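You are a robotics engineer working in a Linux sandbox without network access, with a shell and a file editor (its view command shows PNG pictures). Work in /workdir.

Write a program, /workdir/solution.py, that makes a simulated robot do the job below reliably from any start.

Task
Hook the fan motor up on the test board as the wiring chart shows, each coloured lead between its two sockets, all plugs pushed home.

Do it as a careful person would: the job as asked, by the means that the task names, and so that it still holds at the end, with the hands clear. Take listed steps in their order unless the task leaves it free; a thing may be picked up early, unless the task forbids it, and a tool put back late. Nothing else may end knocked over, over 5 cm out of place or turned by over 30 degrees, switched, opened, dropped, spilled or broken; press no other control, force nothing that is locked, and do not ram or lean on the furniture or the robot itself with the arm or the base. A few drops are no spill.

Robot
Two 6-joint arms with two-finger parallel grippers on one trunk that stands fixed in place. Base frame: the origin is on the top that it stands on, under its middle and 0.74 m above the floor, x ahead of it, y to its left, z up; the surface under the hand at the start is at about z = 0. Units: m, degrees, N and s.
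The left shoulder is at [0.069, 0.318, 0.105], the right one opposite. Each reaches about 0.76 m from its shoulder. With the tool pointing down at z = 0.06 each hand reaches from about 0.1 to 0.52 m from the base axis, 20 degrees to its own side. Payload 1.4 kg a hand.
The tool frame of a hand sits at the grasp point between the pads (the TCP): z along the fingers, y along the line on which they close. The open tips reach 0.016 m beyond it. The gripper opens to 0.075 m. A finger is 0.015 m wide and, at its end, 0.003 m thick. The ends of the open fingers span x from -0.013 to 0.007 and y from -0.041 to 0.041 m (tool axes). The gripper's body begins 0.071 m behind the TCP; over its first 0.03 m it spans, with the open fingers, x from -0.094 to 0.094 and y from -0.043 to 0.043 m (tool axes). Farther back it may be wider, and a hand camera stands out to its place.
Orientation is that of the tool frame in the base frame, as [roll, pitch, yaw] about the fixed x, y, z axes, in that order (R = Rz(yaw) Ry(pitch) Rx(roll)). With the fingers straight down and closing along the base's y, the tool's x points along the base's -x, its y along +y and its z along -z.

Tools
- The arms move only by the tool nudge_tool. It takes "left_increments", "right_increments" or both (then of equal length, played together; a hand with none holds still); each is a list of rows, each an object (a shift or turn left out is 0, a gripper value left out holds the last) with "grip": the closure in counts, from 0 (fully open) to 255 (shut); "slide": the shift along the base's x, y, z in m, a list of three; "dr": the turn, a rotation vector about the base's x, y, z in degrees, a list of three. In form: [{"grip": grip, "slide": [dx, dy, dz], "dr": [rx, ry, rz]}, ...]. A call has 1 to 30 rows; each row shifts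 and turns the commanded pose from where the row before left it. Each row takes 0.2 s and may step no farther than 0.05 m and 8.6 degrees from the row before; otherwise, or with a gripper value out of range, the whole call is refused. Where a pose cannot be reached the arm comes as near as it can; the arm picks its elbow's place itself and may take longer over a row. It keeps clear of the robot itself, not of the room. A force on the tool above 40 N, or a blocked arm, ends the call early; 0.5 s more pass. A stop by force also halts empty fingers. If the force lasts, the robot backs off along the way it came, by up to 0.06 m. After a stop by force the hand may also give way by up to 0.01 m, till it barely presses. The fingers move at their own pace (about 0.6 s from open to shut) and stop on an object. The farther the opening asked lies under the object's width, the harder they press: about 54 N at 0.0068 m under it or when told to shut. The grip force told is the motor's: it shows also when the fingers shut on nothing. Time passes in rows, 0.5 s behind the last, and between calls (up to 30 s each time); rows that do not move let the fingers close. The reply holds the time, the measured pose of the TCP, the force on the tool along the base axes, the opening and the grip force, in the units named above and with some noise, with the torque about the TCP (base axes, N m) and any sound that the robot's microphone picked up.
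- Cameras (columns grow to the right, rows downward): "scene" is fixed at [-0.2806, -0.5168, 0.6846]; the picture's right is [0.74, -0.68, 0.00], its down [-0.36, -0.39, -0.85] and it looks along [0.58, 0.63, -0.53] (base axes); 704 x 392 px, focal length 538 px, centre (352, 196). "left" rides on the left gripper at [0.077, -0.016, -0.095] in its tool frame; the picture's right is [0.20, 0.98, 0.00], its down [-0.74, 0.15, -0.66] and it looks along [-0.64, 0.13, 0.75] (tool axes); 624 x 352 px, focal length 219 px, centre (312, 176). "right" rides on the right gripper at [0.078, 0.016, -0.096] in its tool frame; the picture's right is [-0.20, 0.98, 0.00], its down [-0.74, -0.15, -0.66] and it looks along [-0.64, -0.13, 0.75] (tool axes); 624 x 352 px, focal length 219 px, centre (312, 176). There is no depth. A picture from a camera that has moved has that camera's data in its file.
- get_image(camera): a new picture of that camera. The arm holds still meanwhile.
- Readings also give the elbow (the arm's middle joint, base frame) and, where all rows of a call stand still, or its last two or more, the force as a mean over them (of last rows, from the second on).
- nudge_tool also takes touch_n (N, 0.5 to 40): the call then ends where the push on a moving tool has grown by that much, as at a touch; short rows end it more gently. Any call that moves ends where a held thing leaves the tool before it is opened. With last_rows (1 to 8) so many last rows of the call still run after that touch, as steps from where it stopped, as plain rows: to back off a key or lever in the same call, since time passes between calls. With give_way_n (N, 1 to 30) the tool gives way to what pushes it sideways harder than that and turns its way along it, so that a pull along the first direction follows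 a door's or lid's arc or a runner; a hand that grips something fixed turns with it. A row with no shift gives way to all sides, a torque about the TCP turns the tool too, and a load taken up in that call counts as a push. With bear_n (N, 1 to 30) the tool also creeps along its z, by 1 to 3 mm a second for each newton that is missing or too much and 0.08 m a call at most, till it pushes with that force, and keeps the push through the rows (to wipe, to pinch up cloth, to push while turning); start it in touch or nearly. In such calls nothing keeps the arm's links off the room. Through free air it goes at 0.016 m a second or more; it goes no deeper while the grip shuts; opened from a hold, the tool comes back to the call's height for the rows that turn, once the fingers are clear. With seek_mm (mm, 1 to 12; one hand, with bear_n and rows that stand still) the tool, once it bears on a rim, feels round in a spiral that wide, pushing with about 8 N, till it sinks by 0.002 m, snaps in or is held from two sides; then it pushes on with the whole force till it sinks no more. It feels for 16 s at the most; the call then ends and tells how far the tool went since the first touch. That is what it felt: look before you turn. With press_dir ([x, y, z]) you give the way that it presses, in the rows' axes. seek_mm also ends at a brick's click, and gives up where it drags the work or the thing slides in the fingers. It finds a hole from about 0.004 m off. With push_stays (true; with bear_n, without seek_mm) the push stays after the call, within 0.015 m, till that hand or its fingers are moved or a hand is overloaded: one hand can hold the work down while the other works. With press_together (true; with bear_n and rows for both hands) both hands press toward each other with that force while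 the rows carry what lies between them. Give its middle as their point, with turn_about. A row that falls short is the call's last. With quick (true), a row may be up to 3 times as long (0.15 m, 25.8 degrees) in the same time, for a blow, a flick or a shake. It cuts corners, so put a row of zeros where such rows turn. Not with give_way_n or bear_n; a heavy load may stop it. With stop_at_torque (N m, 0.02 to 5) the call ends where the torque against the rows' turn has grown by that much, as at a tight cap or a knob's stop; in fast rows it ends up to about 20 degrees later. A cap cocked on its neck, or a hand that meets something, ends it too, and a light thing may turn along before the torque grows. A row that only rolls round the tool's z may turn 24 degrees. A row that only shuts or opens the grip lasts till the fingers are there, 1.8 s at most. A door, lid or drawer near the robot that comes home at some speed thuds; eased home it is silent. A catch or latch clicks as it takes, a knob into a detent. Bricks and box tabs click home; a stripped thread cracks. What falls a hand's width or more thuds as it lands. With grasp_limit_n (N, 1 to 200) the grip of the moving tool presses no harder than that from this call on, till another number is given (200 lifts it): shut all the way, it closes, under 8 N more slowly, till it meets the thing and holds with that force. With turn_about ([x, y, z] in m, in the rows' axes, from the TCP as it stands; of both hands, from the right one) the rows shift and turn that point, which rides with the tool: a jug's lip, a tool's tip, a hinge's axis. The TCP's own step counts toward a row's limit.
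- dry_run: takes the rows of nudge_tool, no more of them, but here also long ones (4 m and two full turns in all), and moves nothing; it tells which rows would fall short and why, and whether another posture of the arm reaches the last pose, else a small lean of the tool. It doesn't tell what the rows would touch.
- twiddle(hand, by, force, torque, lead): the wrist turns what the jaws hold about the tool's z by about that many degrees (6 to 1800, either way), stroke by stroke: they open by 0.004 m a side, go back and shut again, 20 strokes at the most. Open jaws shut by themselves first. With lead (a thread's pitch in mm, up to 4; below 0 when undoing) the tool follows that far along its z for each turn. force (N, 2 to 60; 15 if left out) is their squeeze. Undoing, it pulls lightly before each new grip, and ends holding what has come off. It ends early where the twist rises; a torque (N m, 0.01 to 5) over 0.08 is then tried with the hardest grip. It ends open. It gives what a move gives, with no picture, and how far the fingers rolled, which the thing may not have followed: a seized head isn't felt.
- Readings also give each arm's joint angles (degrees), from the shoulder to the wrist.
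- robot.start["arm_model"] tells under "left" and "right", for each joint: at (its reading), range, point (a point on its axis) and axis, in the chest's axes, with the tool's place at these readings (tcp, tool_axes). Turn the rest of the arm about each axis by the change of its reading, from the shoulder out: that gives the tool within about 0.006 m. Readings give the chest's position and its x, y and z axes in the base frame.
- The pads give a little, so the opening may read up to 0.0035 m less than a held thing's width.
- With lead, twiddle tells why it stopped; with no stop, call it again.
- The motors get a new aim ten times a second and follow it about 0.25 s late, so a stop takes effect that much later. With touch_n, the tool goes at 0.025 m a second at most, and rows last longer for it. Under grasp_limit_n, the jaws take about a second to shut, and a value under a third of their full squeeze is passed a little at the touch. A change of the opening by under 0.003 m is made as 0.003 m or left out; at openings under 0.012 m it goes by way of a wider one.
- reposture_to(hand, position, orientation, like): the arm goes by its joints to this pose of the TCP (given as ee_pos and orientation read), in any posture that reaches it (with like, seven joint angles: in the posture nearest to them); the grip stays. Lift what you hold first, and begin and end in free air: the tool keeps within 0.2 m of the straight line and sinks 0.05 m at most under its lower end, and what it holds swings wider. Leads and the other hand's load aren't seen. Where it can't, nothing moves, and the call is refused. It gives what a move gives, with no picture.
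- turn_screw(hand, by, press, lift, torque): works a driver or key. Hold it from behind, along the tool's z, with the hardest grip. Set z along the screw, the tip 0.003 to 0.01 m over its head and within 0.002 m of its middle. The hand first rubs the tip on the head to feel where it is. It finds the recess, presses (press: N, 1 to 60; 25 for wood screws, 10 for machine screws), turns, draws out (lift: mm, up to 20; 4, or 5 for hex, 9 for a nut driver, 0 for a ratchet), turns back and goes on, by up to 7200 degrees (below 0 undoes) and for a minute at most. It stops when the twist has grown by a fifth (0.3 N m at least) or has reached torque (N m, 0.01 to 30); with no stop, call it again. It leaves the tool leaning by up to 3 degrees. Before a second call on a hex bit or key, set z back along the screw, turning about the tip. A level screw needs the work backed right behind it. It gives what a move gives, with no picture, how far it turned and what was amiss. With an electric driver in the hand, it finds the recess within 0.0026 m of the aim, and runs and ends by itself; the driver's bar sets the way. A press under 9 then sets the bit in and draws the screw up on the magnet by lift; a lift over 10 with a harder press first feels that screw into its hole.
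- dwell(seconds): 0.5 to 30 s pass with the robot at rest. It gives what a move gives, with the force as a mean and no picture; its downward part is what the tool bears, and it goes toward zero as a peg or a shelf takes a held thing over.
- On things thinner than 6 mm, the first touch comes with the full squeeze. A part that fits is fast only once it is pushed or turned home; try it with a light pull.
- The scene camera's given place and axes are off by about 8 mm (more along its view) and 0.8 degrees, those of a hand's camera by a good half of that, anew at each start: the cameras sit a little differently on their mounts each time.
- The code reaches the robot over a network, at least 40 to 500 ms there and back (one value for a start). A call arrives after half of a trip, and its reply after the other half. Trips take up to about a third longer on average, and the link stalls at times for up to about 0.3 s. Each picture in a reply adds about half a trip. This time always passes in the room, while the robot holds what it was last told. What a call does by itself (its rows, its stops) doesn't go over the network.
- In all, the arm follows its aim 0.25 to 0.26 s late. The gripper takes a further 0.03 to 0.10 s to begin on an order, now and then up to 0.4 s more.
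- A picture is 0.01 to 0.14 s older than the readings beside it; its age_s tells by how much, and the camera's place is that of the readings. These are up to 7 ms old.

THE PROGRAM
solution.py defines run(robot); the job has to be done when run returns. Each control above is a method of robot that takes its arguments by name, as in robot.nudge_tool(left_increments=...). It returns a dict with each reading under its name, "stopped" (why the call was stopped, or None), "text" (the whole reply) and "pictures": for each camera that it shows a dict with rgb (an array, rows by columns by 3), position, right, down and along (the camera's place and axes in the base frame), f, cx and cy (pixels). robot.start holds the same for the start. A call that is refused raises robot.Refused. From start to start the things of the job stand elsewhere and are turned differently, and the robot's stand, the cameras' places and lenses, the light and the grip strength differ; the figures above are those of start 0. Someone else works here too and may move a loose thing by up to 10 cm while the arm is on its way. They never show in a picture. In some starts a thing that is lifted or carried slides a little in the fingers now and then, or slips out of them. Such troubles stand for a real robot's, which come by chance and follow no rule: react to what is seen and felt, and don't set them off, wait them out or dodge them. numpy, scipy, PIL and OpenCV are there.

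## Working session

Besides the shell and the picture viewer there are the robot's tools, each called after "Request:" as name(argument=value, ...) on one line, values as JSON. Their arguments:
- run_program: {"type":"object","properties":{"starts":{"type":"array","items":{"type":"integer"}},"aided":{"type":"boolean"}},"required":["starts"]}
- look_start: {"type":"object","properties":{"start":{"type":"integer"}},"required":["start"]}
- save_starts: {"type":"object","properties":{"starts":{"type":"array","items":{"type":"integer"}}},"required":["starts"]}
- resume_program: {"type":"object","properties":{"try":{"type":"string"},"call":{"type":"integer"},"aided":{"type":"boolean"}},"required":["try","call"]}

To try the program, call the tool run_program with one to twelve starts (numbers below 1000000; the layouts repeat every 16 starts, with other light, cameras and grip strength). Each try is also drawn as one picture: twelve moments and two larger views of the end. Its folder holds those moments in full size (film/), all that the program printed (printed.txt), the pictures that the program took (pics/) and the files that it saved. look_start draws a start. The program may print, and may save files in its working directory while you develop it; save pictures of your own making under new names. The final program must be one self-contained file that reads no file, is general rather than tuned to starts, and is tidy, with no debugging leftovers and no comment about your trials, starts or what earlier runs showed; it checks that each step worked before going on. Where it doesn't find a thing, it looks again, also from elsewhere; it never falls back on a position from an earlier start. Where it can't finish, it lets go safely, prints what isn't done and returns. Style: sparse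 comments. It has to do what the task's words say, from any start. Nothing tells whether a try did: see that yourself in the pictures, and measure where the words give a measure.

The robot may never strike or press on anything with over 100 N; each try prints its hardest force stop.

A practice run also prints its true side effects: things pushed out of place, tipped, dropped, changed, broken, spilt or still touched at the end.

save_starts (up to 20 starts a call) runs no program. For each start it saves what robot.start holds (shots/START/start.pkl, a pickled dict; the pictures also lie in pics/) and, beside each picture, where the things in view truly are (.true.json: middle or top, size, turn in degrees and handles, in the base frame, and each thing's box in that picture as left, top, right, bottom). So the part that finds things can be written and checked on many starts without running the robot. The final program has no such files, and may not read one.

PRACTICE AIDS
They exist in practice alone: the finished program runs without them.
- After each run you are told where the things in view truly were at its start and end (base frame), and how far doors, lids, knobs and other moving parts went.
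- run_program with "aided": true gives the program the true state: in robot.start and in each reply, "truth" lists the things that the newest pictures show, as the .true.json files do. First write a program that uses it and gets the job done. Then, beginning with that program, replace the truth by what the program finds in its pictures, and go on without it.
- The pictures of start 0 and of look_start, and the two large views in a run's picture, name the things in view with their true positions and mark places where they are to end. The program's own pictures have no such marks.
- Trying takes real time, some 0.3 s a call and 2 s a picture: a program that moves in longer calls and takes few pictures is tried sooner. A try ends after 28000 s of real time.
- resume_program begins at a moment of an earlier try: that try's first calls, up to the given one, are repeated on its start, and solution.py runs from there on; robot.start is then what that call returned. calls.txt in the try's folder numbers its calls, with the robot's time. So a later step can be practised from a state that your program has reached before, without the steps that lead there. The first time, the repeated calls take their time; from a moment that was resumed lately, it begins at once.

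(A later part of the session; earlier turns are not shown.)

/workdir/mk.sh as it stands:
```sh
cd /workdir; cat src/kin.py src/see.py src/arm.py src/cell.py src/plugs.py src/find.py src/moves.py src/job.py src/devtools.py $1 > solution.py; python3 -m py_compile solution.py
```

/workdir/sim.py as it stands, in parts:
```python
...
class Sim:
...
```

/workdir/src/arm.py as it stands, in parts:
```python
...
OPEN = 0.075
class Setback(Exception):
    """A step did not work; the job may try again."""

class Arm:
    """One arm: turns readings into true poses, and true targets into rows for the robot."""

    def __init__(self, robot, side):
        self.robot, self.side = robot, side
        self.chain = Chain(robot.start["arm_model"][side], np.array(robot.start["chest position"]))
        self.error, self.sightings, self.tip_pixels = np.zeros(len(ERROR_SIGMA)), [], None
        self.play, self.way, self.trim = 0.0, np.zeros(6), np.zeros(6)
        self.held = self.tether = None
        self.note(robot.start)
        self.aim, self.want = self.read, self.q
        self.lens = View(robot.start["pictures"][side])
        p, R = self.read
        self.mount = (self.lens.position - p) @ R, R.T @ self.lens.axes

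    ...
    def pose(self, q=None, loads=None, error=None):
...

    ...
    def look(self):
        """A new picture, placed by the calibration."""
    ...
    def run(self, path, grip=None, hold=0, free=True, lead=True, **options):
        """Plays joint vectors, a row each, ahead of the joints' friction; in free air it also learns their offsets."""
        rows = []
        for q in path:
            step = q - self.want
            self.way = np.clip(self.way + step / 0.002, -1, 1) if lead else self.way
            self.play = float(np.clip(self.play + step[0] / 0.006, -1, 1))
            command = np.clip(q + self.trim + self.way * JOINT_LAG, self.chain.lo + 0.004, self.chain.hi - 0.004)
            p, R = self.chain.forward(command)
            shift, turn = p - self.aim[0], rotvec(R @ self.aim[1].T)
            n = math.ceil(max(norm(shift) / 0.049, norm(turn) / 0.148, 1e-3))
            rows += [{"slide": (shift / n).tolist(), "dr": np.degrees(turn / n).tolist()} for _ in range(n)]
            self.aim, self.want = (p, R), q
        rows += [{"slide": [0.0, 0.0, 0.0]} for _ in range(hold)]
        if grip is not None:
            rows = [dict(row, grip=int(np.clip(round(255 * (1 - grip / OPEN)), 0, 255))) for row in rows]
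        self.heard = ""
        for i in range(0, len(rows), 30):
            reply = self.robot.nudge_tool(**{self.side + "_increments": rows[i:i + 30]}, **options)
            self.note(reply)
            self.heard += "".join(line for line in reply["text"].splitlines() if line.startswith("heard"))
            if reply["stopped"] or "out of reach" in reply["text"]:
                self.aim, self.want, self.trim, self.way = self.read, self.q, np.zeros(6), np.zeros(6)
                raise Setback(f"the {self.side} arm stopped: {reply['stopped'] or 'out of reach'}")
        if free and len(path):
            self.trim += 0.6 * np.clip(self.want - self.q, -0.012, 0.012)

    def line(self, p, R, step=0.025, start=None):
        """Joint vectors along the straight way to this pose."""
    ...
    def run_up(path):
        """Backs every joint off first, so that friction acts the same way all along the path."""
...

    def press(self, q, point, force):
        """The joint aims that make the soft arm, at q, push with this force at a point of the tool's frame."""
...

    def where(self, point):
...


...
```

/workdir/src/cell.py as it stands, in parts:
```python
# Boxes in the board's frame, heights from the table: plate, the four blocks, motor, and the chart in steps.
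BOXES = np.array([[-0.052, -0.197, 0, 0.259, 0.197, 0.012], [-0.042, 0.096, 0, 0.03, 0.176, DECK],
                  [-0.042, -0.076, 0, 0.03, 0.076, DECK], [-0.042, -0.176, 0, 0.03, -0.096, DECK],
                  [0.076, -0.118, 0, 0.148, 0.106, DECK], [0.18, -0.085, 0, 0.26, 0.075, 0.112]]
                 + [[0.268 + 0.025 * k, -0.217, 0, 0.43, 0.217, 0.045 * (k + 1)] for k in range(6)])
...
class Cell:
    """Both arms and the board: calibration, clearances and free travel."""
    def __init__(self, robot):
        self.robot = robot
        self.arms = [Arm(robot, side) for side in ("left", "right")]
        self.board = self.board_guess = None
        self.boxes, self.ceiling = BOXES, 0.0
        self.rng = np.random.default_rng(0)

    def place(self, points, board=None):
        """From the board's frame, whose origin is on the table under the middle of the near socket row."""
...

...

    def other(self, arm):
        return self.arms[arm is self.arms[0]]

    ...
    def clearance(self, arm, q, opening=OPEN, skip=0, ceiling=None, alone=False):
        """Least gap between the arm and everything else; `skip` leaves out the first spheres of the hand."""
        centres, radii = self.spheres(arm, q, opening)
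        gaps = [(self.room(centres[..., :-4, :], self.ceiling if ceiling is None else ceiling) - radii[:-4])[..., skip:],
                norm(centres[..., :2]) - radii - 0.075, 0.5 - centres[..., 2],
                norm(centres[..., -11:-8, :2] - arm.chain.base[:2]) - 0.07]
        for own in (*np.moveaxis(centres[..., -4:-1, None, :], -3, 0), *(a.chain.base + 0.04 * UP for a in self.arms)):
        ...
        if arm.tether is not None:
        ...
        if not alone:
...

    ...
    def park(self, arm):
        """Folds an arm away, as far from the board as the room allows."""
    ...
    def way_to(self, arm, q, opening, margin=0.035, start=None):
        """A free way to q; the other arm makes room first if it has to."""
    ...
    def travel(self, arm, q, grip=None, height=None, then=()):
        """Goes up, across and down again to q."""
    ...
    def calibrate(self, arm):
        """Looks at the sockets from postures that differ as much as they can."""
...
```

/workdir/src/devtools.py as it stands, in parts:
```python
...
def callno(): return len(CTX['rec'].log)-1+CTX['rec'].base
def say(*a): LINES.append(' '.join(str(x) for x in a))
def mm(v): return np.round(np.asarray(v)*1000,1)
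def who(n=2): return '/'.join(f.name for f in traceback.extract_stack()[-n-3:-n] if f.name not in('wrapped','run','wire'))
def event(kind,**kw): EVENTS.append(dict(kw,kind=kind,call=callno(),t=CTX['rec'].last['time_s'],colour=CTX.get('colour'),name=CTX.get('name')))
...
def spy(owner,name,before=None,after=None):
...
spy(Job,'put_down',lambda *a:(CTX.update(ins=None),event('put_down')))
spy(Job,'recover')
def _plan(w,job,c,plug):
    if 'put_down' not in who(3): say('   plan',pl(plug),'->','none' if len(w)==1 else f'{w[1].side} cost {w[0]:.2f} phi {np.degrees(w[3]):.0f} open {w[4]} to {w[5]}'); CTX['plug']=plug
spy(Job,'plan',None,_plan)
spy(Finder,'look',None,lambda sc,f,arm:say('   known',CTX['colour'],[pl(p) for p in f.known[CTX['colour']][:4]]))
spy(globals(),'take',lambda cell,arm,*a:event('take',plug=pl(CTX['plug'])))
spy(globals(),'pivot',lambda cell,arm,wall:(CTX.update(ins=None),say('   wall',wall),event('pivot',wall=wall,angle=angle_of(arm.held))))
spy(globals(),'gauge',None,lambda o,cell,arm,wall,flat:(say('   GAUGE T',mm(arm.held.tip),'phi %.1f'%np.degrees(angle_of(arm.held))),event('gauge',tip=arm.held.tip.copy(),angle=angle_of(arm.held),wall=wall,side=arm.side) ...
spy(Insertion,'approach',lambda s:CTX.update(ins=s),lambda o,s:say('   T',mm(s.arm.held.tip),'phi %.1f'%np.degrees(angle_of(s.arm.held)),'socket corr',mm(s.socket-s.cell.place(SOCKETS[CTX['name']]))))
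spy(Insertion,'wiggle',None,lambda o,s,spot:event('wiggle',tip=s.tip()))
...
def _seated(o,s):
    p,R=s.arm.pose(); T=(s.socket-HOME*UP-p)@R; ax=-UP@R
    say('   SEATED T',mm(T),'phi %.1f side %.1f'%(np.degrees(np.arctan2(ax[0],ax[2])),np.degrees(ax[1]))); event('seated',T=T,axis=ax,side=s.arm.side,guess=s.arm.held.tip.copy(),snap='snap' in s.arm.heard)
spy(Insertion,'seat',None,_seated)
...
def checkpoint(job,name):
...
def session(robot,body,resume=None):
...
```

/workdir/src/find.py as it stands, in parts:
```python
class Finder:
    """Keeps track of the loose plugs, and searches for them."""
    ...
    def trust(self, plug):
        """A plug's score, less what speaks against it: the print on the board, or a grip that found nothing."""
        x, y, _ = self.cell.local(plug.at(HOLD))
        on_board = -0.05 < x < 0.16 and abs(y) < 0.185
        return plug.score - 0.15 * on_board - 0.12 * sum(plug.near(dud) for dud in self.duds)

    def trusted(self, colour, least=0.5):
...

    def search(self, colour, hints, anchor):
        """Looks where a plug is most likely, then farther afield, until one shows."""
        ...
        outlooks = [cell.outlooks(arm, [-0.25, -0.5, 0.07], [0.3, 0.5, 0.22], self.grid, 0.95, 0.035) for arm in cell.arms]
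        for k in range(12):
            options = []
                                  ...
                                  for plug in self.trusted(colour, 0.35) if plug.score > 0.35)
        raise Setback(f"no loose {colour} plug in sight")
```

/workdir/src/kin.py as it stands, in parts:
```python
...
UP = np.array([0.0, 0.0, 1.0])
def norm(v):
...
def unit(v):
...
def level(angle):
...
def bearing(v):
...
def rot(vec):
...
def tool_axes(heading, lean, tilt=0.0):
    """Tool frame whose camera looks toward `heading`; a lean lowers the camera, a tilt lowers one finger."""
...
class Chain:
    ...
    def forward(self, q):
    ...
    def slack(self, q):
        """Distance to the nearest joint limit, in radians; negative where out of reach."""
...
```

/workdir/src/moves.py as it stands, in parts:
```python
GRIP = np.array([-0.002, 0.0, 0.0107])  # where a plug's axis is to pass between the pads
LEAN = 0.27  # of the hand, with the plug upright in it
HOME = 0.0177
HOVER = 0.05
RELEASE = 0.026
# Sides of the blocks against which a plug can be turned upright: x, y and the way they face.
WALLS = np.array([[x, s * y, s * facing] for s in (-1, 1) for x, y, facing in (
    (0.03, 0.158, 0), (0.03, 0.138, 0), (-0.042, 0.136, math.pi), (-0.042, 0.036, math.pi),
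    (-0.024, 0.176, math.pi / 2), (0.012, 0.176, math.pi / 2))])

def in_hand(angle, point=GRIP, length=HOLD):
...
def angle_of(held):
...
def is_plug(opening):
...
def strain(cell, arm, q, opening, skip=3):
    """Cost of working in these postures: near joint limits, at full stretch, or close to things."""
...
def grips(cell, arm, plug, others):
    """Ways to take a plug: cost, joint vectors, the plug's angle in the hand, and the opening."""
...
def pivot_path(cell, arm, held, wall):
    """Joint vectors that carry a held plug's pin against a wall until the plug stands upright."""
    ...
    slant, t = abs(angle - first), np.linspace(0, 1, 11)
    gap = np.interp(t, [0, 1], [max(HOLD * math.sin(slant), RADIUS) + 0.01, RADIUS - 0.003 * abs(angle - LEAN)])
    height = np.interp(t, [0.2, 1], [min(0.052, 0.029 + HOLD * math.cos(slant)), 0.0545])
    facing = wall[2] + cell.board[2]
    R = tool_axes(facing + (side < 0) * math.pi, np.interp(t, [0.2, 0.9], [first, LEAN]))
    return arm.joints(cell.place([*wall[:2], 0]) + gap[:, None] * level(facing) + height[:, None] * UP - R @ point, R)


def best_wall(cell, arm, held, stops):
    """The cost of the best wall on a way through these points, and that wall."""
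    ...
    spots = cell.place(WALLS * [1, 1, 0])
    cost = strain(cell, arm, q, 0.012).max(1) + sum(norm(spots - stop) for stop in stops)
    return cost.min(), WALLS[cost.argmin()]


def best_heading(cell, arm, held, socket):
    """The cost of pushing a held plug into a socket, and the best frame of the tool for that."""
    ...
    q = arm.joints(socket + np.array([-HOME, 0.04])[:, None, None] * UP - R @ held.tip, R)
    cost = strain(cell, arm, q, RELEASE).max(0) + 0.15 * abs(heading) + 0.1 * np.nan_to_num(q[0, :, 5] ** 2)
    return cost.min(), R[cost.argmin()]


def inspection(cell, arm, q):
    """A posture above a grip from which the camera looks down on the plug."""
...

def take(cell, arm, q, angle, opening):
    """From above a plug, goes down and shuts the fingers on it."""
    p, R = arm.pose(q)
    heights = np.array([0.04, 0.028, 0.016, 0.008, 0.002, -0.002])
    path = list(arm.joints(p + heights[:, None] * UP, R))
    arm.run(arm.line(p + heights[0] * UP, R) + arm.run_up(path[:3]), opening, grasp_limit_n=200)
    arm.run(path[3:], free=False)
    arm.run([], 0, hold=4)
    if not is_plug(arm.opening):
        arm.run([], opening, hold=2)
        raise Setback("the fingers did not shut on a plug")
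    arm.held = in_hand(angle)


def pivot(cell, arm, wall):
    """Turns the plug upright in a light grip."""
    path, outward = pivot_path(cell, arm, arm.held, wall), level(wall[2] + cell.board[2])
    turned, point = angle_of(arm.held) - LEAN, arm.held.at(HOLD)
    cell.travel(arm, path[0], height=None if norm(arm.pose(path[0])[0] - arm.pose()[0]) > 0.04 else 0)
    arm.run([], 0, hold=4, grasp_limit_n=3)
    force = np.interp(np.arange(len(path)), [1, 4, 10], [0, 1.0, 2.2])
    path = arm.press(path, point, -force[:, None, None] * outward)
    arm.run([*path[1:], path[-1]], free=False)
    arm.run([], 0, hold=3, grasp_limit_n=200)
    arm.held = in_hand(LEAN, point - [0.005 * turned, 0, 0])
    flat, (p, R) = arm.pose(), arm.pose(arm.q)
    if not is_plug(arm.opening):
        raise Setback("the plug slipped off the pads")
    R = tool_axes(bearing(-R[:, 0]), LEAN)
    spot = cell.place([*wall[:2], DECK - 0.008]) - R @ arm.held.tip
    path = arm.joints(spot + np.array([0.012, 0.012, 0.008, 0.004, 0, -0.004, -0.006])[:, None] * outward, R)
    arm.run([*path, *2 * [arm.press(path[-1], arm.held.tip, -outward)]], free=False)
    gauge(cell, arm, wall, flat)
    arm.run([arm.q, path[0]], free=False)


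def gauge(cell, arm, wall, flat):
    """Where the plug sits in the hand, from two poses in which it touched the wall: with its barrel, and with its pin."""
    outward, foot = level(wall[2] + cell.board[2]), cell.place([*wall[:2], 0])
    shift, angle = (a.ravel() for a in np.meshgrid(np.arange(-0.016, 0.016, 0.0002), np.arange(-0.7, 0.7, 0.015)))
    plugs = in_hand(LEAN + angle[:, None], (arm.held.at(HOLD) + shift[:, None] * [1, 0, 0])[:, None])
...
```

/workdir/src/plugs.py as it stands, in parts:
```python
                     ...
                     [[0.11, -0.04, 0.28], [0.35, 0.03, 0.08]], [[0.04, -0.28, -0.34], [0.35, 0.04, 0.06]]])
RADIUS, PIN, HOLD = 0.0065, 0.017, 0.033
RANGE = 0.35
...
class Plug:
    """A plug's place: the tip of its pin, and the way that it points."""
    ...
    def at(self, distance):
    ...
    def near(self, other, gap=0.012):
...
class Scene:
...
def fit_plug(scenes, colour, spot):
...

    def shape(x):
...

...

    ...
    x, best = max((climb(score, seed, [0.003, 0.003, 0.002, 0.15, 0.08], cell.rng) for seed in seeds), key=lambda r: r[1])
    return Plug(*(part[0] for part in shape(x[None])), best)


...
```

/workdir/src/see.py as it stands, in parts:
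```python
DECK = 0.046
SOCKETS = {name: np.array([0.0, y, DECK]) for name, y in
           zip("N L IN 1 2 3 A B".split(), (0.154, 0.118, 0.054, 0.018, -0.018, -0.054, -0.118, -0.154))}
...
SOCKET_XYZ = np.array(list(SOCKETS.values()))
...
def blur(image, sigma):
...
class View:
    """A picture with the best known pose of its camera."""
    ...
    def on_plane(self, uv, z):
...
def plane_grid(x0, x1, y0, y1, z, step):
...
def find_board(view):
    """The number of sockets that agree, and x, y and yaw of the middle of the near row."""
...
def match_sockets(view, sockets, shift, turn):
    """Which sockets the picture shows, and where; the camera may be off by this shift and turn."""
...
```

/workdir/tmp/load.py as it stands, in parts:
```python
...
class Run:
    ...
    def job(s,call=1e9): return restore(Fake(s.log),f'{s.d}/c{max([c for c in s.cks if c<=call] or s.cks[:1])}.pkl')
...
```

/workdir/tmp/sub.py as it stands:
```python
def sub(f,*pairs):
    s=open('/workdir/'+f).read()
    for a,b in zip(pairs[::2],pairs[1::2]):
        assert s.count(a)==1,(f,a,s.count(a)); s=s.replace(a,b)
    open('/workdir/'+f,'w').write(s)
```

View /workdir/tmp/a.png

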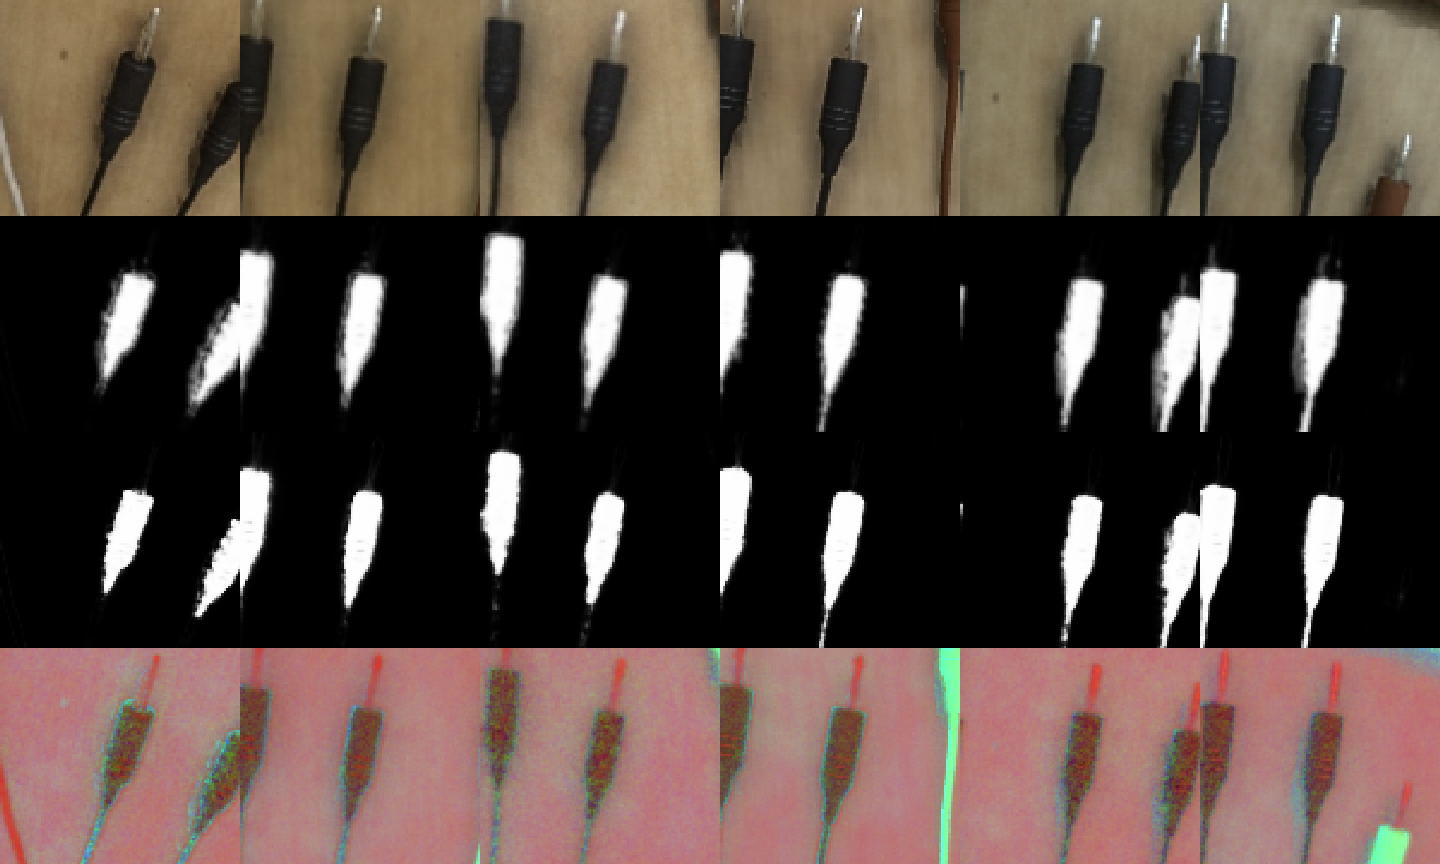

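```bash
cd /workdir
cat > tmp/e.py <<'E'
exec(open('/workdir/tmp/sub.py').read())
sub('src/arm.py',
"self.play, self.way, self.trim = 0.0, np.zeros(6), np.zeros(6)","self.play, self.way, self.trim, self.adrift = 0.0, np.zeros(6), np.zeros(6), 0",
"""                self.aim, self.want, self.trim, self.way = self.read, self.q, np.zeros(6), np.zeros(6)
""","""                self.aim, self.want, self.way, self.adrift = self.read, self.q, np.zeros(6), 4
""",
"""        if free and len(path):
            self.trim += 0.6 * np.clip(self.want - self.q, -0.012, 0.012)
""","""        if free and len(path) and self.adrift:  # a stop leaves the commanded pose only roughly known
            self.aim, self.adrift = self.chain.forward(command + 0.8 * (self.q - self.want)), self.adrift - 1
        elif free and len(path):
            self.trim = np.clip(self.trim + 0.6 * np.clip(self.want - self.q, -0.012, 0.012), -0.04, 0.04)
""")
sub('src/cell.py',
"""BOXES = np.array([[-0.052, -0.197, 0, 0.259, 0.197, 0.012], [-0.042, 0.096, 0, 0.03, 0.176, DECK],
                  [-0.042, -0.076, 0, 0.03, 0.076, DECK], [-0.042, -0.176, 0, 0.03, -0.096, DECK],
                  [0.076, -0.118, 0, 0.148, 0.106, DECK], [0.18, -0.085, 0, 0.26, 0.075, 0.112]]""",
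"""BOXES = np.array([[-0.052, -0.197, 0, 0.259, 0.197, 0.012], [-0.04, 0.098, 0, 0.032, 0.174, DECK],
                  [-0.04, -0.074, 0, 0.032, 0.074, DECK], [-0.04, -0.174, 0, 0.032, -0.098, DECK],
                  [0.078, -0.116, 0, 0.15, 0.104, DECK], [0.18, -0.085, 0, 0.26, 0.075, 0.112]]""",
"0.5 - centres[..., 2]","0.66 - centres[..., 2]",
"""        self.rng = np.random.default_rng(0)
""","""        self.rng, self.doubt = np.random.default_rng(0), 0.0

    def shaken(self, cost):
        \"\"\"After setbacks, choices of nearly equal cost are made by lot, so that a try is not just repeated.\"\"\"
        return cost + self.doubt * self.rng.random(np.shape(cost))
""",
"""    def other(self, arm):""","""    def off_plate(self, points):
        local = self.local(points)[..., :2]
        return norm(np.maximum(np.maximum(BOXES[0, :2] - local, local - BOXES[0, 3:5]), 0))

    def other(self, arm):""",
"""def sweep_dummy""" if 0 else "        self.boxes, self.ceiling = BOXES, 0.0\n","        self.boxes, self.ceiling = BOXES, 0.0\n")
sub('src/plugs.py',
"""    return Plug(*(part[0] for part in shape(x[None])), best)""","""    return Plug(*(part[0] for part in shape(x[None])), best / CONTRAST.get(colour, 1))""",
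"RADIUS, PIN, HOLD =","CONTRAST = {\"black\": 0.8, \"brown\": 0.9}  # shadows blur the outline of dark plugs\nRADIUS, PIN, HOLD =")
s=open('/workdir/src/moves.py').read()
a=s.index('def take('); 
s=s[:a]+'''def take(cell, arm, q, angle, opening):
    """From above a plug, goes down and shuts the fingers on it."""
    p, R = arm.pose(q)
    heights = np.array([0.04, 0.028, 0.016, 0.008, 0.002, -0.002])
    path = list(arm.joints(p + heights[:, None] * UP, R))
    arm.run(arm.line(p + heights[0] * UP, R) + arm.run_up(path[:3]), opening, grasp_limit_n=200)
    if norm(arm.pose()[0] - arm.pose(path[2])[0]) > 0.004:
        arm.run(arm.run_up(path[:3]))
    arm.run(path[3:], free=False)
    shut(arm, opening)
    arm.held = in_hand(angle, GRIP + (p - arm.pose()[0]) @ R * [1, 0, 1])
    arm.held.tip = arm.held.tip


def shut(arm, opening):
    arm.run([], 0, hold=4)
    if not is_plug(arm.opening):
        arm.run([], opening, hold=2)
        raise Setback("the fingers did not shut on a plug")


def pivot(cell, arm, wall):
    """Turns the plug upright in a light grip."""
    path, outward = pivot_path(cell, arm, arm.held, wall), level(wall[2] + cell.board[2])
    turned, point = angle_of(arm.held) - LEAN, arm.held.at(HOLD)
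    cell.travel(arm, path[0], height=None if norm(arm.pose(path[0])[0] - arm.pose()[0]) > 0.04 else 0)
    arm.run([], 0, hold=4, grasp_limit_n=3)
    force = np.interp(np.arange(len(path)), [1, 4, 10], [0, 1.0, 2.2])
    path = arm.press(path, point, -force[:, None, None] * outward)
    arm.run([*path[1:], path[-1]], free=False)
    arm.run([], 0, hold=3, grasp_limit_n=200)
    arm.held = in_hand(LEAN, point - [0.005 * turned, 0, 0])
    flat = arm.pose()
    if not is_plug(arm.opening):
        raise Setback("the plug slipped off the pads")
    R = tool_axes(bearing(-flat[1][:, 0]), LEAN)
    spot = cell.place([*wall[:2], DECK - 0.009]) - R @ arm.held.tip
    path = arm.joints(spot + np.array([0.012, 0.012, 0.008, 0.004, 0, -0.004, -0.006])[:, None] * outward, R)
    arm.run([*path, *2 * [arm.press(path[-1], arm.held.tip, -outward)]], free=False)
    touched = (arm.pose()[0] - arm.pose(arm.want)[0]) @ outward > 0.004
    held = gauge(cell, arm, wall, flat)
    arm.run([arm.q, path[0]], free=False)
    if not touched or abs(angle_of(held) - LEAN) > 0.33:
        raise Setback("the plug did not come upright in the fingers")
    arm.held = held


def gauge(cell, arm, wall, flat):
    """Where the plug sits in the hand, from two poses in which it touched the wall: with its barrel, and with its pin."""
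    outward, foot = level(wall[2] + cell.board[2]), cell.place([*wall[:2], 0])
    shift, angle = (a.ravel() for a in np.meshgrid(np.arange(-0.016, 0.016, 0.0002), np.arange(-0.7, 0.7, 0.015)))
    plugs = in_hand(LEAN + angle[:, None], (arm.held.at(HOLD) + shift[:, None] * [1, 0, 0])[:, None])
    s = np.arange(0.002, 0.034, 0.001)
    cost = (shift / 0.006) ** 2 + (angle / 0.2) ** 2
    for p, R in (flat, arm.pose()):
        points = p + plugs.at(s[:, None]) @ R.T
        gap = (points - foot) @ outward - np.where(s < PIN, 0.002, RADIUS) + np.maximum(points[..., 2] - DECK + 0.001, 0) * 2
        cost += (gap.min(1) / 0.0004) ** 2
    return Plug(plugs.tip[cost.argmin(), 0], plugs.axis[cost.argmin(), 0])


def aloft(cell, arm, point, near):
    """A posture much like `near` in which the held plug's lead hangs down from about this point."""
    turn, shift = cell.rng.normal(size=(2, 3000, 3)) * [[[0.7] * 3], [[0.025, 0.025, 0.01]]]
    R = rot(turn) @ arm.pose(near)[1]
    q = arm.joints(point + shift - R @ OUTLET, R)
    cost = 0.5 * norm(q - near) + 2 * np.maximum(-R[:, 2, 0] - 0.4, 0) + (norm(shift) / 0.03) ** 2
    ok = np.flatnonzero(arm.chain.slack(q) > 0.1)
    ok = ok[cell.clearance(arm, q[ok], arm.opening, alone=True) > 0.03] if len(ok) else ok
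    return q[ok[np.argmin(cost[ok] + strain(cell, arm, q[ok], arm.opening))]] if len(ok) else None


class Socket:
    """An arm's work at one socket, with an upright plug."""

    def __init__(self, cell, arm, name, held):
        self.cell, self.arm, self.name, self.held, self.place = cell, arm, name, held, cell.place(SOCKETS[name])
        cost, self.R = best_heading(cell, arm, held, self.place)
        if cost == np.inf:
            raise Setback(f"socket {name} is out of reach")
        self.shift = np.zeros(3)

    def joints(self, offset, turn=(0, 0, 0)):
        R = rot(turn) @ self.R
        q = self.arm.joints(self.place + self.shift + offset - R @ self.held.tip, R)
        if self.arm.chain.slack(q).min() < -0.05:
            raise Setback(f"socket {self.name} is at the edge of the arm's reach")
        return q

    def push(self, offset, force, turn=(0, 0, 0)):
        return self.arm.press(self.joints(offset, turn), self.held.tip, -force * UP)

    def tip(self):
        return self.arm.where(self.held.tip) - self.place

    def sight(self):
        """Corrects the socket's place by the sockets round it that the hand's camera sees."""
        view, sockets = self.arm.look(), self.cell.place(SOCKET_XYZ)
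        index, uv = match_sockets(view, sockets, 0.002, 0.008)
        weight = np.exp(-norm(sockets[index] - self.place) / 0.03)
        self.place = self.place + weight @ (view.on_plane(uv, DECK) - sockets[index]) / (weight.sum() + 0.03)

    def land(self, spot):
        stroke = list(self.joints(spot + np.array([0.012, 0.006, 0.001])[:, None] * UP))
        self.arm.run(self.arm.run_up(stroke) + [self.push(spot - 0.002 * UP, 1.5), self.push(spot - 0.003 * UP, 2.5)], free=False)
        if self.tip()[2] > -0.003:
            self.shift -= np.clip(self.tip() - spot, -0.004, 0.004) * [0.7, 0.7, 0]

    def wiggle(self, spot):
        circle = 0.006 * level(np.arange(7) * math.pi / 3)
        self.arm.run([self.push(spot + step - 0.003 * UP, 2) for step in (*circle, 0)], free=False, lead=False)

    def approach(self):
        """Finds the socket in a picture, and the length of the plug by touching the block beside the socket."""
        beside = 0.009 * self.R[:, 1] * [1, 1, 0]
        self.cell.travel(self.arm, self.joints(beside + 0.016 * UP))
        self.sight()
        for _ in range(2):
            self.land(beside)
            excess = self.tip()[2]
            self.held.tip = self.held.at(-excess)
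            if abs(excess) < 0.005:
                return

    def enter(self):
        """Sets the pin down wherever the hole is most likely, and wiggles it, until it sinks."""
        grid = plane_grid(-0.012, 0.0121, -0.008, 0.0081, 0, 0.0005)
        odds = (1 + np.square(grid / [0.004, 0.0022, 1]).sum(-1)) ** -2.5
        spots = grid @ rot(bearing(self.R[:, 0]) * UP).T
        for _ in range(12):
            spot = spots.reshape(-1, 3)[blur(odds, 2.5).argmax()]
            self.land(spot)
            if self.tip()[2] > -0.003:
                self.wiggle(spot)
            if self.tip()[2] < -0.003:
                return True
            odds *= 1 - 0.92 * np.exp(-(norm(spots - self.tip() * [1, 1, 0]) / 0.002) ** 4)
        return False

    def shove(self, spot, force, rock):
        """Pushes or pulls along the socket, rocking the plug about its tip so that it cannot jam."""
        aim = spot + max(self.tip()[2] - math.copysign(0.006, force), -HOME) * UP
        turns = [rock * r * level(k * math.pi / 3) for k, r in enumerate([0.5, 0.8, 1, 1, 1, 1, 0.8, 0.6, 0.3]) if rock]
        self.arm.run([self.push(aim, force, turn) for turn in [(0, 0, 0), *turns, (0, 0, 0)]], free=False, lead=False)

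    def seat(self):
        """Pushes harder and harder until the plug is heard to snap in, and then once more."""
        spot = self.tip() * [1, 1, 0]
        for force, rock in ((7, 0), (12, 0), (13, 0.11), (18, 0.12), (24, 0.14), (30, 0.08)):
            if "snap" not in self.arm.heard:
                self.shove(spot, force, rock)
        if "snap" not in self.arm.heard:
            return False
        self.shove(spot, 12, 0.05)
        return True

    def pull(self):
        spot = self.tip() * [1, 1, 0]
        for force in (4, 9, 14, 19, 24, 30):
            if self.tip()[2] < 0.002:
                self.shove(spot, -force, 0.05 * (force > 9))
        if self.tip()[2] < 0.002:
            raise Setback(f"the plug does not come out of socket {self.name}")
        self.arm.run([self.joints(spot + 0.035 * UP)])

    def grasp(self):
        """Takes hold of the plug that stands in the socket."""
        def stroke():
            return list(self.joints(np.c_[[-0.05, -0.035, -0.02, -0.01, 0]] * self.R[:, 2] - HOME * UP))

        self.cell.travel(self.arm, stroke()[0], RELEASE)
        self.sight()
        self.arm.run(self.arm.run_up(stroke()), free=False, grasp_limit_n=200)
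        shut(self.arm, RELEASE)
        p, R = self.arm.pose()
        self.held.tip = (self.place - HOME * UP - p) @ R * [1, 0, 1]
        self.arm.held = self.held


def let_go(arm):
    """Takes the load off, opens a little and draws back along the fingers."""
    p, R = arm.pose()
    arm.run([arm.q], free=False, lead=False)
    arm.run([], max(RELEASE, arm.opening), hold=2)
    arm.held = arm.tether = None
    back = arm.joints(p - np.array([0.015, 0.03, 0.05])[:, None] * R[:, 2], R)
    arm.run(back[arm.chain.slack(back) > 0.01])
'''
s=s.replace("    arm.held.tip = arm.held.tip\n","")
open('/workdir/src/moves.py','w').write(s)
sub('src/moves.py',
"""    (0.03, 0.158, 0), (0.03, 0.138, 0), (-0.042, 0.136, math.pi), (-0.042, 0.036, math.pi),
    (-0.024, 0.176, math.pi / 2), (0.012, 0.176, math.pi / 2))])""",
"""    (0.032, 0.156, 0), (0.032, 0.138, 0), (-0.04, 0.136, math.pi), (-0.04, 0.036, math.pi),
    (-0.022, 0.174, math.pi / 2), (0.014, 0.174, math.pi / 2))])""",
"RELEASE = 0.026\n","RELEASE = 0.026\nOUTLET = np.array([-0.07, 0.0, -0.04])  # where the lead of an upright plug leaves the hand\n",
"RADIUS) + 0.01, RADIUS","RADIUS) + 0.014, RADIUS",
"[first, LEAN]))","[first, LEAN - 0.08 * side]))",
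"""    cost = strain(cell, arm, q, 0.012).max(1) + sum(norm(spots - stop) for stop in stops)
""","""    cost = cell.shaken(strain(cell, arm, q, 0.012).max(1) + sum(norm(spots - stop) for stop in stops))
""",
"""0.1 * np.nan_to_num(q[0, :, 5] ** 2)
    return cost.min(), R[cost.argmin()]""","""0.1 * np.nan_to_num(q[0, :, 5] ** 2)
    return cost.min(), R[cell.shaken(cost).argmin()]""")
E
python3 tmp/e.py; grep -n "heard" src/*.py | cut -c1-150
```

```text
src/arm.py:98:        self.heard = ""
src/arm.py:102:            self.heard += "".join(line for line in reply["text"].splitlines() if line.startswith("heard"))
src/devtools.py:74:    say('   SEATED T',mm(T),'phi %.1f side %.1f'%(np.degrees(np.arctan2(ax[0],ax[2])),np.degrees(ax[1]))); event('seated',T=T,axis=
src/moves.py:243:        """Pushes harder and harder until the plug is heard to snap in, and then once more."""
src/moves.py:246:            if "snap" not in self.arm.heard:
src/moves.py:248:        if "snap" not in self.arm.heard:
```

```bash
cd /workdir && cat > tmp/e.py <<'E'
exec(open('/workdir/tmp/sub.py').read())
sub('src/arm.py','''        self.heard = ""
''','','''            self.heard += "".join(line for line in reply["text"].splitlines() if line.startswith("heard"))
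''','''            self.snapped |= any(line.startswith("heard") and "snap" in line for line in reply["text"].splitlines())
''',"        self.held = self.tether = None\n","        self.held, self.tether, self.snapped = None, None, False\n")
sub('src/moves.py',"    arm.held = in_hand(angle, GRIP + (p - arm.pose()[0]) @ R * [1, 0, 1])\n","    arm.held = in_hand(angle)\n",
'''        spot = self.tip() * [1, 1, 0]
        for force, rock in ((7, 0), (12, 0), (13, 0.11), (18, 0.12), (24, 0.14), (30, 0.08)):
            if "snap" not in self.arm.heard:
                self.shove(spot, force, rock)
        if "snap" not in self.arm.heard:
            return False
        self.shove(spot, 12, 0.05)
        return True
''','''        spot = self.tip() * [1, 1, 0]
        for force, rock in ((7, 0), (12, 0), (13, 0.11), (18, 0.12), (24, 0.14), (30, 0.08)):
            if not self.arm.snapped:
                self.shove(spot, force, rock)
        if self.arm.snapped:
            self.shove(spot, 12, 0.05)

    def insert(self):
        """Whether the plug went home; if not, it is lifted clear again."""
        self.approach()
        self.arm.snapped = False
        try:
            if self.enter():
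                self.seat()
        except Setback as setback:
            print(setback)
        if not self.arm.snapped:
            self.pull()
        return self.arm.snapped
''','''        for force in (4, 9, 14, 19, 24, 30):
            if self.tip()[2] < 0.002:
                self.shove(spot, -force, 0.05 * (force > 9))
        if self.tip()[2] < 0.002:
''','''        for force in (2, 6, 10, 14, 19, 24, 30):
            if self.tip()[2] < 0.002:
                self.shove(spot, -force, 0.05 * (force > 9))
        if self.tip()[2] < 0.002:
            let_go(self.arm)
''')
sub('src/find.py','''        x, y, _ = self.cell.local(plug.at(HOLD))
        on_board = -0.05 < x < 0.16 and abs(y) < 0.185
        return plug.score - 0.15 * on_board -''','''        on_board = self.cell.off_plate(plug.at(HOLD)) == 0
        return plug.score - 0.3 * on_board -''',
"def search(self, colour, hints, anchor):","def search(self, colour, hints, anchor):",
"for k in range(12):","for k in range(12 if anchor is None else 4):",
"        raise Setback(f\"no loose {colour} plug in sight\")","        return []")
open('/workdir/src/job.py','w').write('''

# The wiring chart, with the middle sockets first.
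WIRING = {"red": ("3", "HI"), "yellow": ("2", "MID"), "white": ("1", "LOW"), "blue": ("N", "COM"),
          "black": ("A", "RUN"), "brown": ("L", "IN"), "purple": ("B", "AUX")}
DETOUR = 4.0
HANG = 0.41


class Job:
    def __init__(self, robot):
        self.cell, self.seated, self.hints = Cell(robot), set(), {colour: [] for colour in WIRING}

    def prepare(self):
        cell = self.cell
        _, cell.board = find_board(View(cell.robot.start["pictures"]["scene"]))
        cell.board_guess = cell.board
        for arm in cell.arms:
            cell.calibrate(arm)
        self.finder = Finder(cell)

    def mark(self, name, seated):
        self.seated = self.seated | {name} if seated else self.seated - {name}
        posts = [[*(SOCKETS[n] - [0.006, 0.006, 0]), *(SOCKETS[n] + [0.006, 0.006, 0.036])] for n in sorted(self.seated)]
        self.cell.boxes = np.array([*BOXES, *posts])
        self.cell.ceiling = 0.12 if self.seated else 0.0

    def vacant(self, colour):
        return [name for name in WIRING[colour] if name not in self.seated]

    def anchor(self, colour):
        """Where the lead leaves its seated plug, if it has one."""
        return next((self.cell.place(SOCKETS[name]) + 0.04 * UP for name in WIRING[colour] if name in self.seated), None)

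    def crowding(self, spots):
        """A cost for laying a plug near the loose leads."""
        others = [other for kind in self.finder.known for other in self.finder.trusted(kind)]
        return sum(np.exp(-(norm(spots[:, None] - other.at(np.c_[[0.01, 0.04, 0.08, 0.12, 0.16]])).min(1) / 0.045) ** 2)
                   for other in others)

    def plan(self, plug, names, arms):
        """The best way to take a plug: cost, arm, joints, angle, opening, and its socket (None: move it only)."""
        cell, options = self.cell, []
        others = [other for kind in self.finder.known for other in self.finder.trusted(kind)
                  if not other.near(plug) and other.near(plug, 0.06)]
        for arm in arms:
            cost, q, angle, opening = grips(cell, arm, plug, others)
            if not np.isfinite(cost).any():
                continue
            reach = {name: best_heading(cell, arm, in_hand(LEAN), cell.place(SOCKETS[name]))[0] + 6 * SOCKETS[name][0]
                     for name in names}
            name = min(reach, key=reach.get)
            turning = [best_wall(cell, arm, in_hand(a), [plug.tip])[0] for a in (-1.0, 1.2)]
            onward = (reach[name] - 6 * SOCKETS[name][0] + np.where(angle < LEAN, *turning)
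                      + np.interp(np.degrees(angle), [-69, -63, -51, 0, 57, 93, 99], [9, 2, 1, 0, 0, 0.7, 9]))
            cost = cost + np.minimum(onward, DETOUR + 0.3 * abs(abs(angle) - 1.1)) + 0.1 * np.nan_to_num(abs(q - arm.q).max(1))
            k = cell.shaken(cost).argmin()
            options.append((cost[k], arm, q[k], angle[k], opening[k], name if onward[k] < DETOUR else None))
        return min(options, key=lambda option: option[0], default=(np.inf,))

    def fetch(self, colour):
        """Finds a loose plug of this colour and takes it; returns the arm and the socket to go to."""
        cell, finder, names = self.cell, self.finder, self.vacant(colour)
        plugs = (finder.trusted(colour) or finder.search(colour, self.hints[colour], self.anchor(colour)))[:len(names)]
        finder.known[colour] = []
        if not plugs:
            raise Stranded(f"no loose {colour} plug in sight")
        self.hints[colour] = [plug.at(HOLD) for plug in plugs]
        plug, way = min(((plug, self.plan(plug, names, cell.arms)) for plug in plugs), key=lambda option: option[1][0])
        for k in range(4):
            if way[0] == np.inf or len(names) == 1 and way[0] > DETOUR + 2:
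                finder.duds.append(plug)
                raise Stranded(f"no way to take the {colour} plug")
            arm, aim = way[1:3]
            cell.park(cell.other(arm))
            hover = inspection(cell, arm, aim)
            cell.travel(arm, hover, OPEN, None if k == 0 or abs(hover - arm.q).max() > 0.6 else 0, [hover])
            if k == 3:
                break
            finder.look(arm)
            fresh, finder.known[colour] = finder.trusted(colour, min(0.42, finder.trust(plug) - 0.1)), []
            if not fresh:
                raise Setback(f"the {colour} plug is not where it was")
            plug = min(fresh, key=lambda new: norm(new.at(HOLD) - plug.at(HOLD)))
            plugs = [plug, *(other for other in fresh + plugs if not other.near(plug, 0.02))][:len(names)]
            self.hints[colour], finder.known[colour] = [other.at(HOLD) for other in plugs], plugs
            way = self.plan(plug, names, [arm] if k else cell.arms)
            finder.known[colour] = []
            if way[0] < DETOUR + 2 and way[1] is arm and abs(way[2] - aim).max() < 0.35:
                break
        try:
            take(cell, *way[1:5])
        except Setback:
            finder.duds.append(plug)
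            raise
        arm.tether = self.anchor(colour)
        self.hints[colour] = self.hints[colour][1:]
        return arm, way[5]

    def put_down(self, colour, arm):
        """Lays the held plug on a free part of the table from where it can be taken to its socket."""
        cell, count, names = self.cell, 3000, self.vacant(colour)
        p, R = arm.pose()
        now = Plug(p + R @ arm.held.tip, R @ arm.held.axis)
        angle = angle_of(arm.held)
        lean = np.clip(angle - math.copysign(math.pi / 2, angle), -0.55, 0.65)
        heading = cell.rng.uniform(-math.pi, math.pi, count)
        spot = cell.place(cell.rng.uniform([-0.2, -0.42, RADIUS], [0.22, 0.42, RADIUS], (count, 3)))
        R, axis = tool_axes(heading, lean), -math.copysign(1, angle) * level(heading)
        rise = max(HOLD * math.cos(angle - lean) - 0.003, 0) + 0.003
        q = arm.joints(spot + rise * UP - R @ arm.held.at(HOLD), R)
        free = np.min([cell.off_plate(spot + s * axis) for s in (-0.03, 0.04)], 0) > 0.04
        cost = strain(cell, arm, q, RELEASE) + np.where(free & (spot[:, 0] > 0.1), 0, np.inf) + 2 * self.crowding(spot)
        cost += 2 * norm(spot - now.tip) - 0.7 * axis @ now.axis + 3 * norm(spot - cell.place(SOCKETS[names[0]]))
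        held, tether, arm.held, arm.tether = arm.held, arm.tether, None, None
        best, tried = (np.inf, None), []
        for k in np.argsort(cost)[:np.isfinite(cost).sum()]:
            if len(tried) < 25 and all(norm(spot[k] - spot[j]) + 0.1 * norm(axis[k] - axis[j]) > 0.05 for j in tried):
                tried.append(k)
                best = min(best, (cost[k] + self.prospect(Plug(spot[k] + HOLD * axis[k], axis[k]), names), k))
        arm.held, arm.tether = held, tether
        if best[1] is not None:
            cell.travel(arm, q[best[1]])
        self.hints[colour].append(arm.where(held.at(HOLD)))
        let_go(arm)

    def prospect(self, plug, names):
        """What it would cost to take a plug from this place to a socket."""
        way = self.plan(plug, names, self.cell.arms)
        return min(way[0] + 3 * (way[-1] is None), 12)

    def lay_out(self, colour, arm, name):
        """Lifts the whole lead, and lays its loose end on open table within reach of the socket."""
        cell, names = self.cell, [other for other in WIRING[colour] if other != name]
        turn, distance = (a.ravel() for a in np.meshgrid(np.radians(np.arange(0, 360, 12)), np.arange(0.17, 0.3, 0.02)))
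        spots = cell.place(SOCKETS[name]) * [1, 1, 0] + distance[:, None] * level(turn) + RADIUS * UP
        cost = cell.shaken(8 * distance + 1.5 * self.crowding(spots) + 4 * np.exp(-cell.off_plate(spots) / 0.04))
        usable = (cell.off_plate(spots) > 0.05) & (spots[:, 0] > 0.09) & (cell.local(spots)[:, 0] < 0.12)
        held, arm.held, best, tried = arm.held, None, (np.inf, 0), []
        for k in sorted(np.flatnonzero(usable), key=lambda k: cost[k]):
            if len(tried) < 14 and all(norm(spots[k] - spots[j]) > 0.035 for j in tried):
                tried.append(k)
                mates = [Plug(spots[k] + HOLD * axis, axis) for axis in level(turn[k] + np.array([-0.45, 0.45]))]
                best = min(best, (cost[k] + np.mean([self.prospect(mate, names) for mate in mates]), k))
        arm.held, spot, outward = held, spots[best[1]], level(turn[best[1]])
        here = arm.pose()[0]
        behind = np.mean([here, *self.hints[colour][:1]], 0) * [1, 1, 0]
        stops = [arm.want]
        for point in (behind + HANG * UP, spot + 0.04 * outward + HANG * UP, spot - 0.02 * outward + 0.26 * UP):
            stops += [q for q in [aloft(cell, arm, point, stops[-1])] if q is not None]
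        for k, q in enumerate(stops[1:]):
            if k:
                path = np.array([arm.want, *cell.way_to(arm, q, arm.opening)])
                arm.run(np.stack([(path[:-1] + path[1:]) / 2, path[1:]], 1).reshape(-1, 6))
            else:
                cell.travel(arm, q, height=0.22)
        self.hints[colour] = [spot]

    def plug_in(self, colour, arm, name):
        """Takes a held, upright plug to its socket; returns whether it went home."""
        if len(self.vacant(colour)) == 2:
            self.lay_out(colour, arm, name)
        if Socket(self.cell, arm, name, arm.held).insert():
            self.mark(name, True)
            let_go(arm)
        return name in self.seated

    def connect(self, colour):
        """Brings one loose plug of this lead into a socket."""
        cell = self.cell
        arm, name = self.fetch(colour)
        if name is None:
            return self.put_down(colour, arm)
        for _ in range(2):
            cost, wall = best_wall(cell, arm, arm.held, [arm.pose()[0], cell.place(SOCKETS[name])][:3 - len(self.vacant(colour))])
            if cost < np.inf:
                pivot(cell, arm, wall)
                if self.plug_in(colour, arm, name):
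                    return
        raise Setback(f"the {colour} plug did not get into socket {name}")

    def free_mate(self, colour):
        """Brings a loose plug that cannot be found or taken into the open, by lifting the lead at its seated end."""
        cell, name = self.cell, next(name for name in WIRING[colour] if name in self.seated)
        self.mark(name, False)
        try:
            arm = min(cell.arms, key=lambda arm: cell.shaken(best_heading(cell, arm, in_hand(LEAN), cell.place(SOCKETS[name]))[0]))
            cell.park(cell.other(arm))
            socket = Socket(cell, arm, name, in_hand(LEAN))
            socket.grasp()
            socket.pull()
        except Setback:
            self.mark(name, True)
            raise
        if not self.plug_in(colour, arm, name):
            raise Setback(f"the {colour} plug did not get back into socket {name}")

    def recover(self, colour):
        for arm in self.cell.arms:
            if arm.held is not None:
                if is_plug(arm.opening):
                    self.put_down(colour, arm)
                else:
                    self.hints[colour].append(arm.where(arm.held.at(HOLD)))
                    let_go(arm)

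    def wire(self, colour, tries=10):
        """Works at one lead until both its plugs are home, or the tries run out."""
        self.cell.doubt, misses = 0.0, 0
        for _ in range(tries):
            if not self.vacant(colour):
                break
            try:
                self.recover(colour)
                if misses >= 3 and len(self.vacant(colour)) == 1:
                    misses = 0
                    self.free_mate(colour)
                self.connect(colour)
            except Setback as setback:
                print(setback)
                misses += 3 if isinstance(setback, Stranded) else 1
                self.cell.doubt = min(self.cell.doubt + 0.15, 0.6)
        self.recover(colour)
        if not self.vacant(colour):
            del self.finder.known[colour]
''')
sub('src/arm.py','''class Arm:''','''class Stranded(Setback):
    """A loose plug lies where it cannot be seen or taken."""


class Arm:''')
sub('src/devtools.py',
"def _plan(w,job,c,plug):\n    if 'put_down' not in who(3):","def _plan(w,job,plug,names,arms):\n    if 'prospect' not in who(3):",
"spy(Job,'recover')\n","""spy(Job,'recover')
spy(Job,'free_mate',lambda job,c:(CTX.update(colour=c,ins=None),checkpoint(job,f'c{callno()}'),say('===== FREE',c),event('note',text='FREE')))
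spy(Job,'lay_out',lambda job,c,arm,name:CTX.update(name=name,ins=None),lambda o,job,c,arm,name:(say('   LAY',mm(job.cell.local(job.hints[c][0]))),event('note',text='lay%s'%np.round(job.cell.local(job.hints[c][0])[:2]*1000).astype(int))))
spy(Socket,'pull',lambda s:(CTX.update(ins=s),event('note',text='pull')))
spy(Socket,'grasp',lambda s:CTX.update(ins=s))
""",
"lambda o,cell,arm,wall,flat:(say('   GAUGE T',mm(arm.held.tip),'phi %.1f'%np.degrees(angle_of(arm.held))),event('gauge',tip=arm.held.tip.copy(),angle=angle_of(arm.held),","lambda o,cell,arm,wall,flat:(say('   GAUGE T',mm(o.tip),'phi %.1f'%np.degrees(angle_of(o))),event('gauge',tip=o.tip.copy(),angle=angle_of(o),",
"snap='snap' in s.arm.heard","snap=s.arm.snapped")
s=open('/workdir/src/devtools.py').read().replace('Insertion','Socket').replace('s.socket','s.place'); open('/workdir/src/devtools.py','w').write(s)
E
python3 tmp/e.py; cat > exp/j2.py <<'E'
def run(robot):
    def body(job):
        job.prepare()
        for colour in WIRING:
            job.wire(colour,7)
        for arm in job.cell.arms: job.cell.park(arm)
    session(robot,body)
E
sh mk.sh exp/j2.py; cat > tmp/k1.py <<'E'
exec(open('/workdir/tmp/load.py').read()); exec(open('/workdir/sim.py').read())
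import time
for s in map(int,sys.argv[1:]):
    sim=Sim(s); job=Job(sim); cell=job.cell; cell.board=find_board(View(sim.start['pictures']['scene']))[1]; job.finder=Finder(cell); out=[]; t0=time.time()
    for a in cell.arms: cell.park(a)
    for c,(name,n2) in WIRING.items():
        cs=[best_heading(cell,a,in_hand(LEAN),cell.place(SOCKETS[name]))[0] for a in cell.arms]; arm=cell.arms[np.argmin(cs)]
        cell.park(cell.other(arm)); arm.held=in_hand(LEAN); arm.opening=.012; sim.op[arm.side]=.012
        side=1 if c in('red','white','black','brown') else -1
        job.hints[c]=[cell.place([.05,.25*side,0])]
        try:
            cost,wall=best_wall(cell,arm,in_hand(1.2),[job.hints[c][0]]); cell.travel(arm,pivot_path(cell,arm,in_hand(1.2),wall)[0]); n=sim.n; t=sim.t; sim.trace=[]
            job.lay_out(c,arm,name); spot=job.hints[c][0]; tr=np.array([p+R@OUTLET for k,p,R in sim.trace if k==arm.side]); top=tr[tr[:,2]>.36]
            ax=unit((spot-cell.place(SOCKETS[name]))*[1,1,0]); arm.held=None; w=job.plan(Plug(spot+HOLD*ax,ax),[n2],cell.arms)
            out.append(f"{name}{arm.side[0]}{np.round(cell.local(spot)[:2]*100).astype(int)} n{sim.n-n} {sim.t-t:.0f}s miss{norm((top-spot-.04*ax)[:,:2]).min()*100 if len(top) else -1:.0f} c{w[0]:.1f}"+(f"/{np.degrees(w[3]):.0f}" if len(w)>1 else ''))
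        except Setback as e: out.append(name+' '+str(e))
        arm.held=None
    print(s,cell.board[:2].round(2),' | '.join(out),f'cpu {time.time()-t0:.0f}',flush=True)
E
(OMP_NUM_THREADS=1 python3 tmp/k1.py 0 1 3 > tmp/o1 2>&1 &  OMP_NUM_THREADS=1 python3 tmp/k1.py 4 8 11 > tmp/o2 2>&1; wait); cat tmp/o1 tmp/o2
```

```text
0 [0.3  0.25] 3l[-21 -10] n3 15s miss34 c0.6/57 | 2l[-19 -10] n2 8s miss21 c0.6/57 | 1l[-19  -7] n1 5s miss40 c0.4/57 | Nl[-17  19] n6 30s miss5 c0.5/57 | Al[-17 -12] n1 5s miss41 c0.5/63 | Ll[-19  20] n4 20s miss5 c0.4/57 | Bl[-17 -15] n4 16s miss4 c0.6/63 cpu 9
1 [0.25 0.17] 3l[-16   2] n1 5s miss31 c1.5/75 | 2l[-16  -9] n3 12s miss4 c2.5/69 | 1l[-16  -5] n3 17s miss33 c1.1/75 | Nl[-8 30] n5 24s miss0 c0.5/57 | Al[-16  -5] n1 4s miss34 c0.9/75 | Ll[-2 35] n3 11s miss1 c1.1/51 | Bl[-11 -28] n3 12s miss1 c1.2/57 cpu 9
3 [ 0.3  -0.18] 3r[-19   3] n2 9s miss24 c0.6/57 | 2r[-21   3] n3 14s miss33 c0.6/57 | 1r[-17   2] n2 8s miss25 c0.7/63 | Nr[-17  12] n3 15s miss30 c0.9/69 | Ar[-15 -23] n5 22s miss6 c0.5/57 | Lr[-17  12] n3 12s miss0 c0.7/63 | Br[ -9 -30] n3 12s miss0 c0.6/57 cpu 10
4 [ 0.29 -0.08] 3r[-17  -5] n3 17s miss9 c0.7/63 | 2r[-17  -2] n2 12s miss26 c0.6/63 | 1r[-19  -7] n2 11s miss29 c0.7/57 | Nl[-2 32] n3 13s miss1 c0.8/57 | Ar[-17  -8] n2 10s miss25 c0.8/69 | Ll[-19  20] n2 9s miss25 c0.6/57 | Br[ -2 -32] n3 12s miss1 c0.6/57 cpu 11
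8 [0.3  0.02] 3r[-17  -9] n4 18s miss5 c1.1/69 | 2l[-19   7] n2 11s miss16 c0.7/57 | 1l[-21   6] n4 19s miss8 c0.7/57 | Nl[-2 32] n3 14s miss2 c0.7/57 | Ar[-17 -12] n2 11s miss26 c0.7/63 | Ll[-17  12] n3 14s miss23 c0.6/63 | Br[ -2 -32] n3 13s miss1 c0.6/57 cpu 12
11 [0.3  0.02] 3r[-17  -9] n4 18s miss5 c1.1/69 | 2l[-17   2] n3 14s miss1 c1.1/69 | 1l[-21   6] n2 11s miss25 c0.6/57 | Nl[-2 32] n4 16s miss1 c0.5/57 | Ar[-17 -12] n4 17s miss3 c0.8/63 | Ll[-17  12] n5 24s miss4 c0.6/63 | Br[ -2 -32] n3 13s miss1 c0.7/57 cpu 11
```

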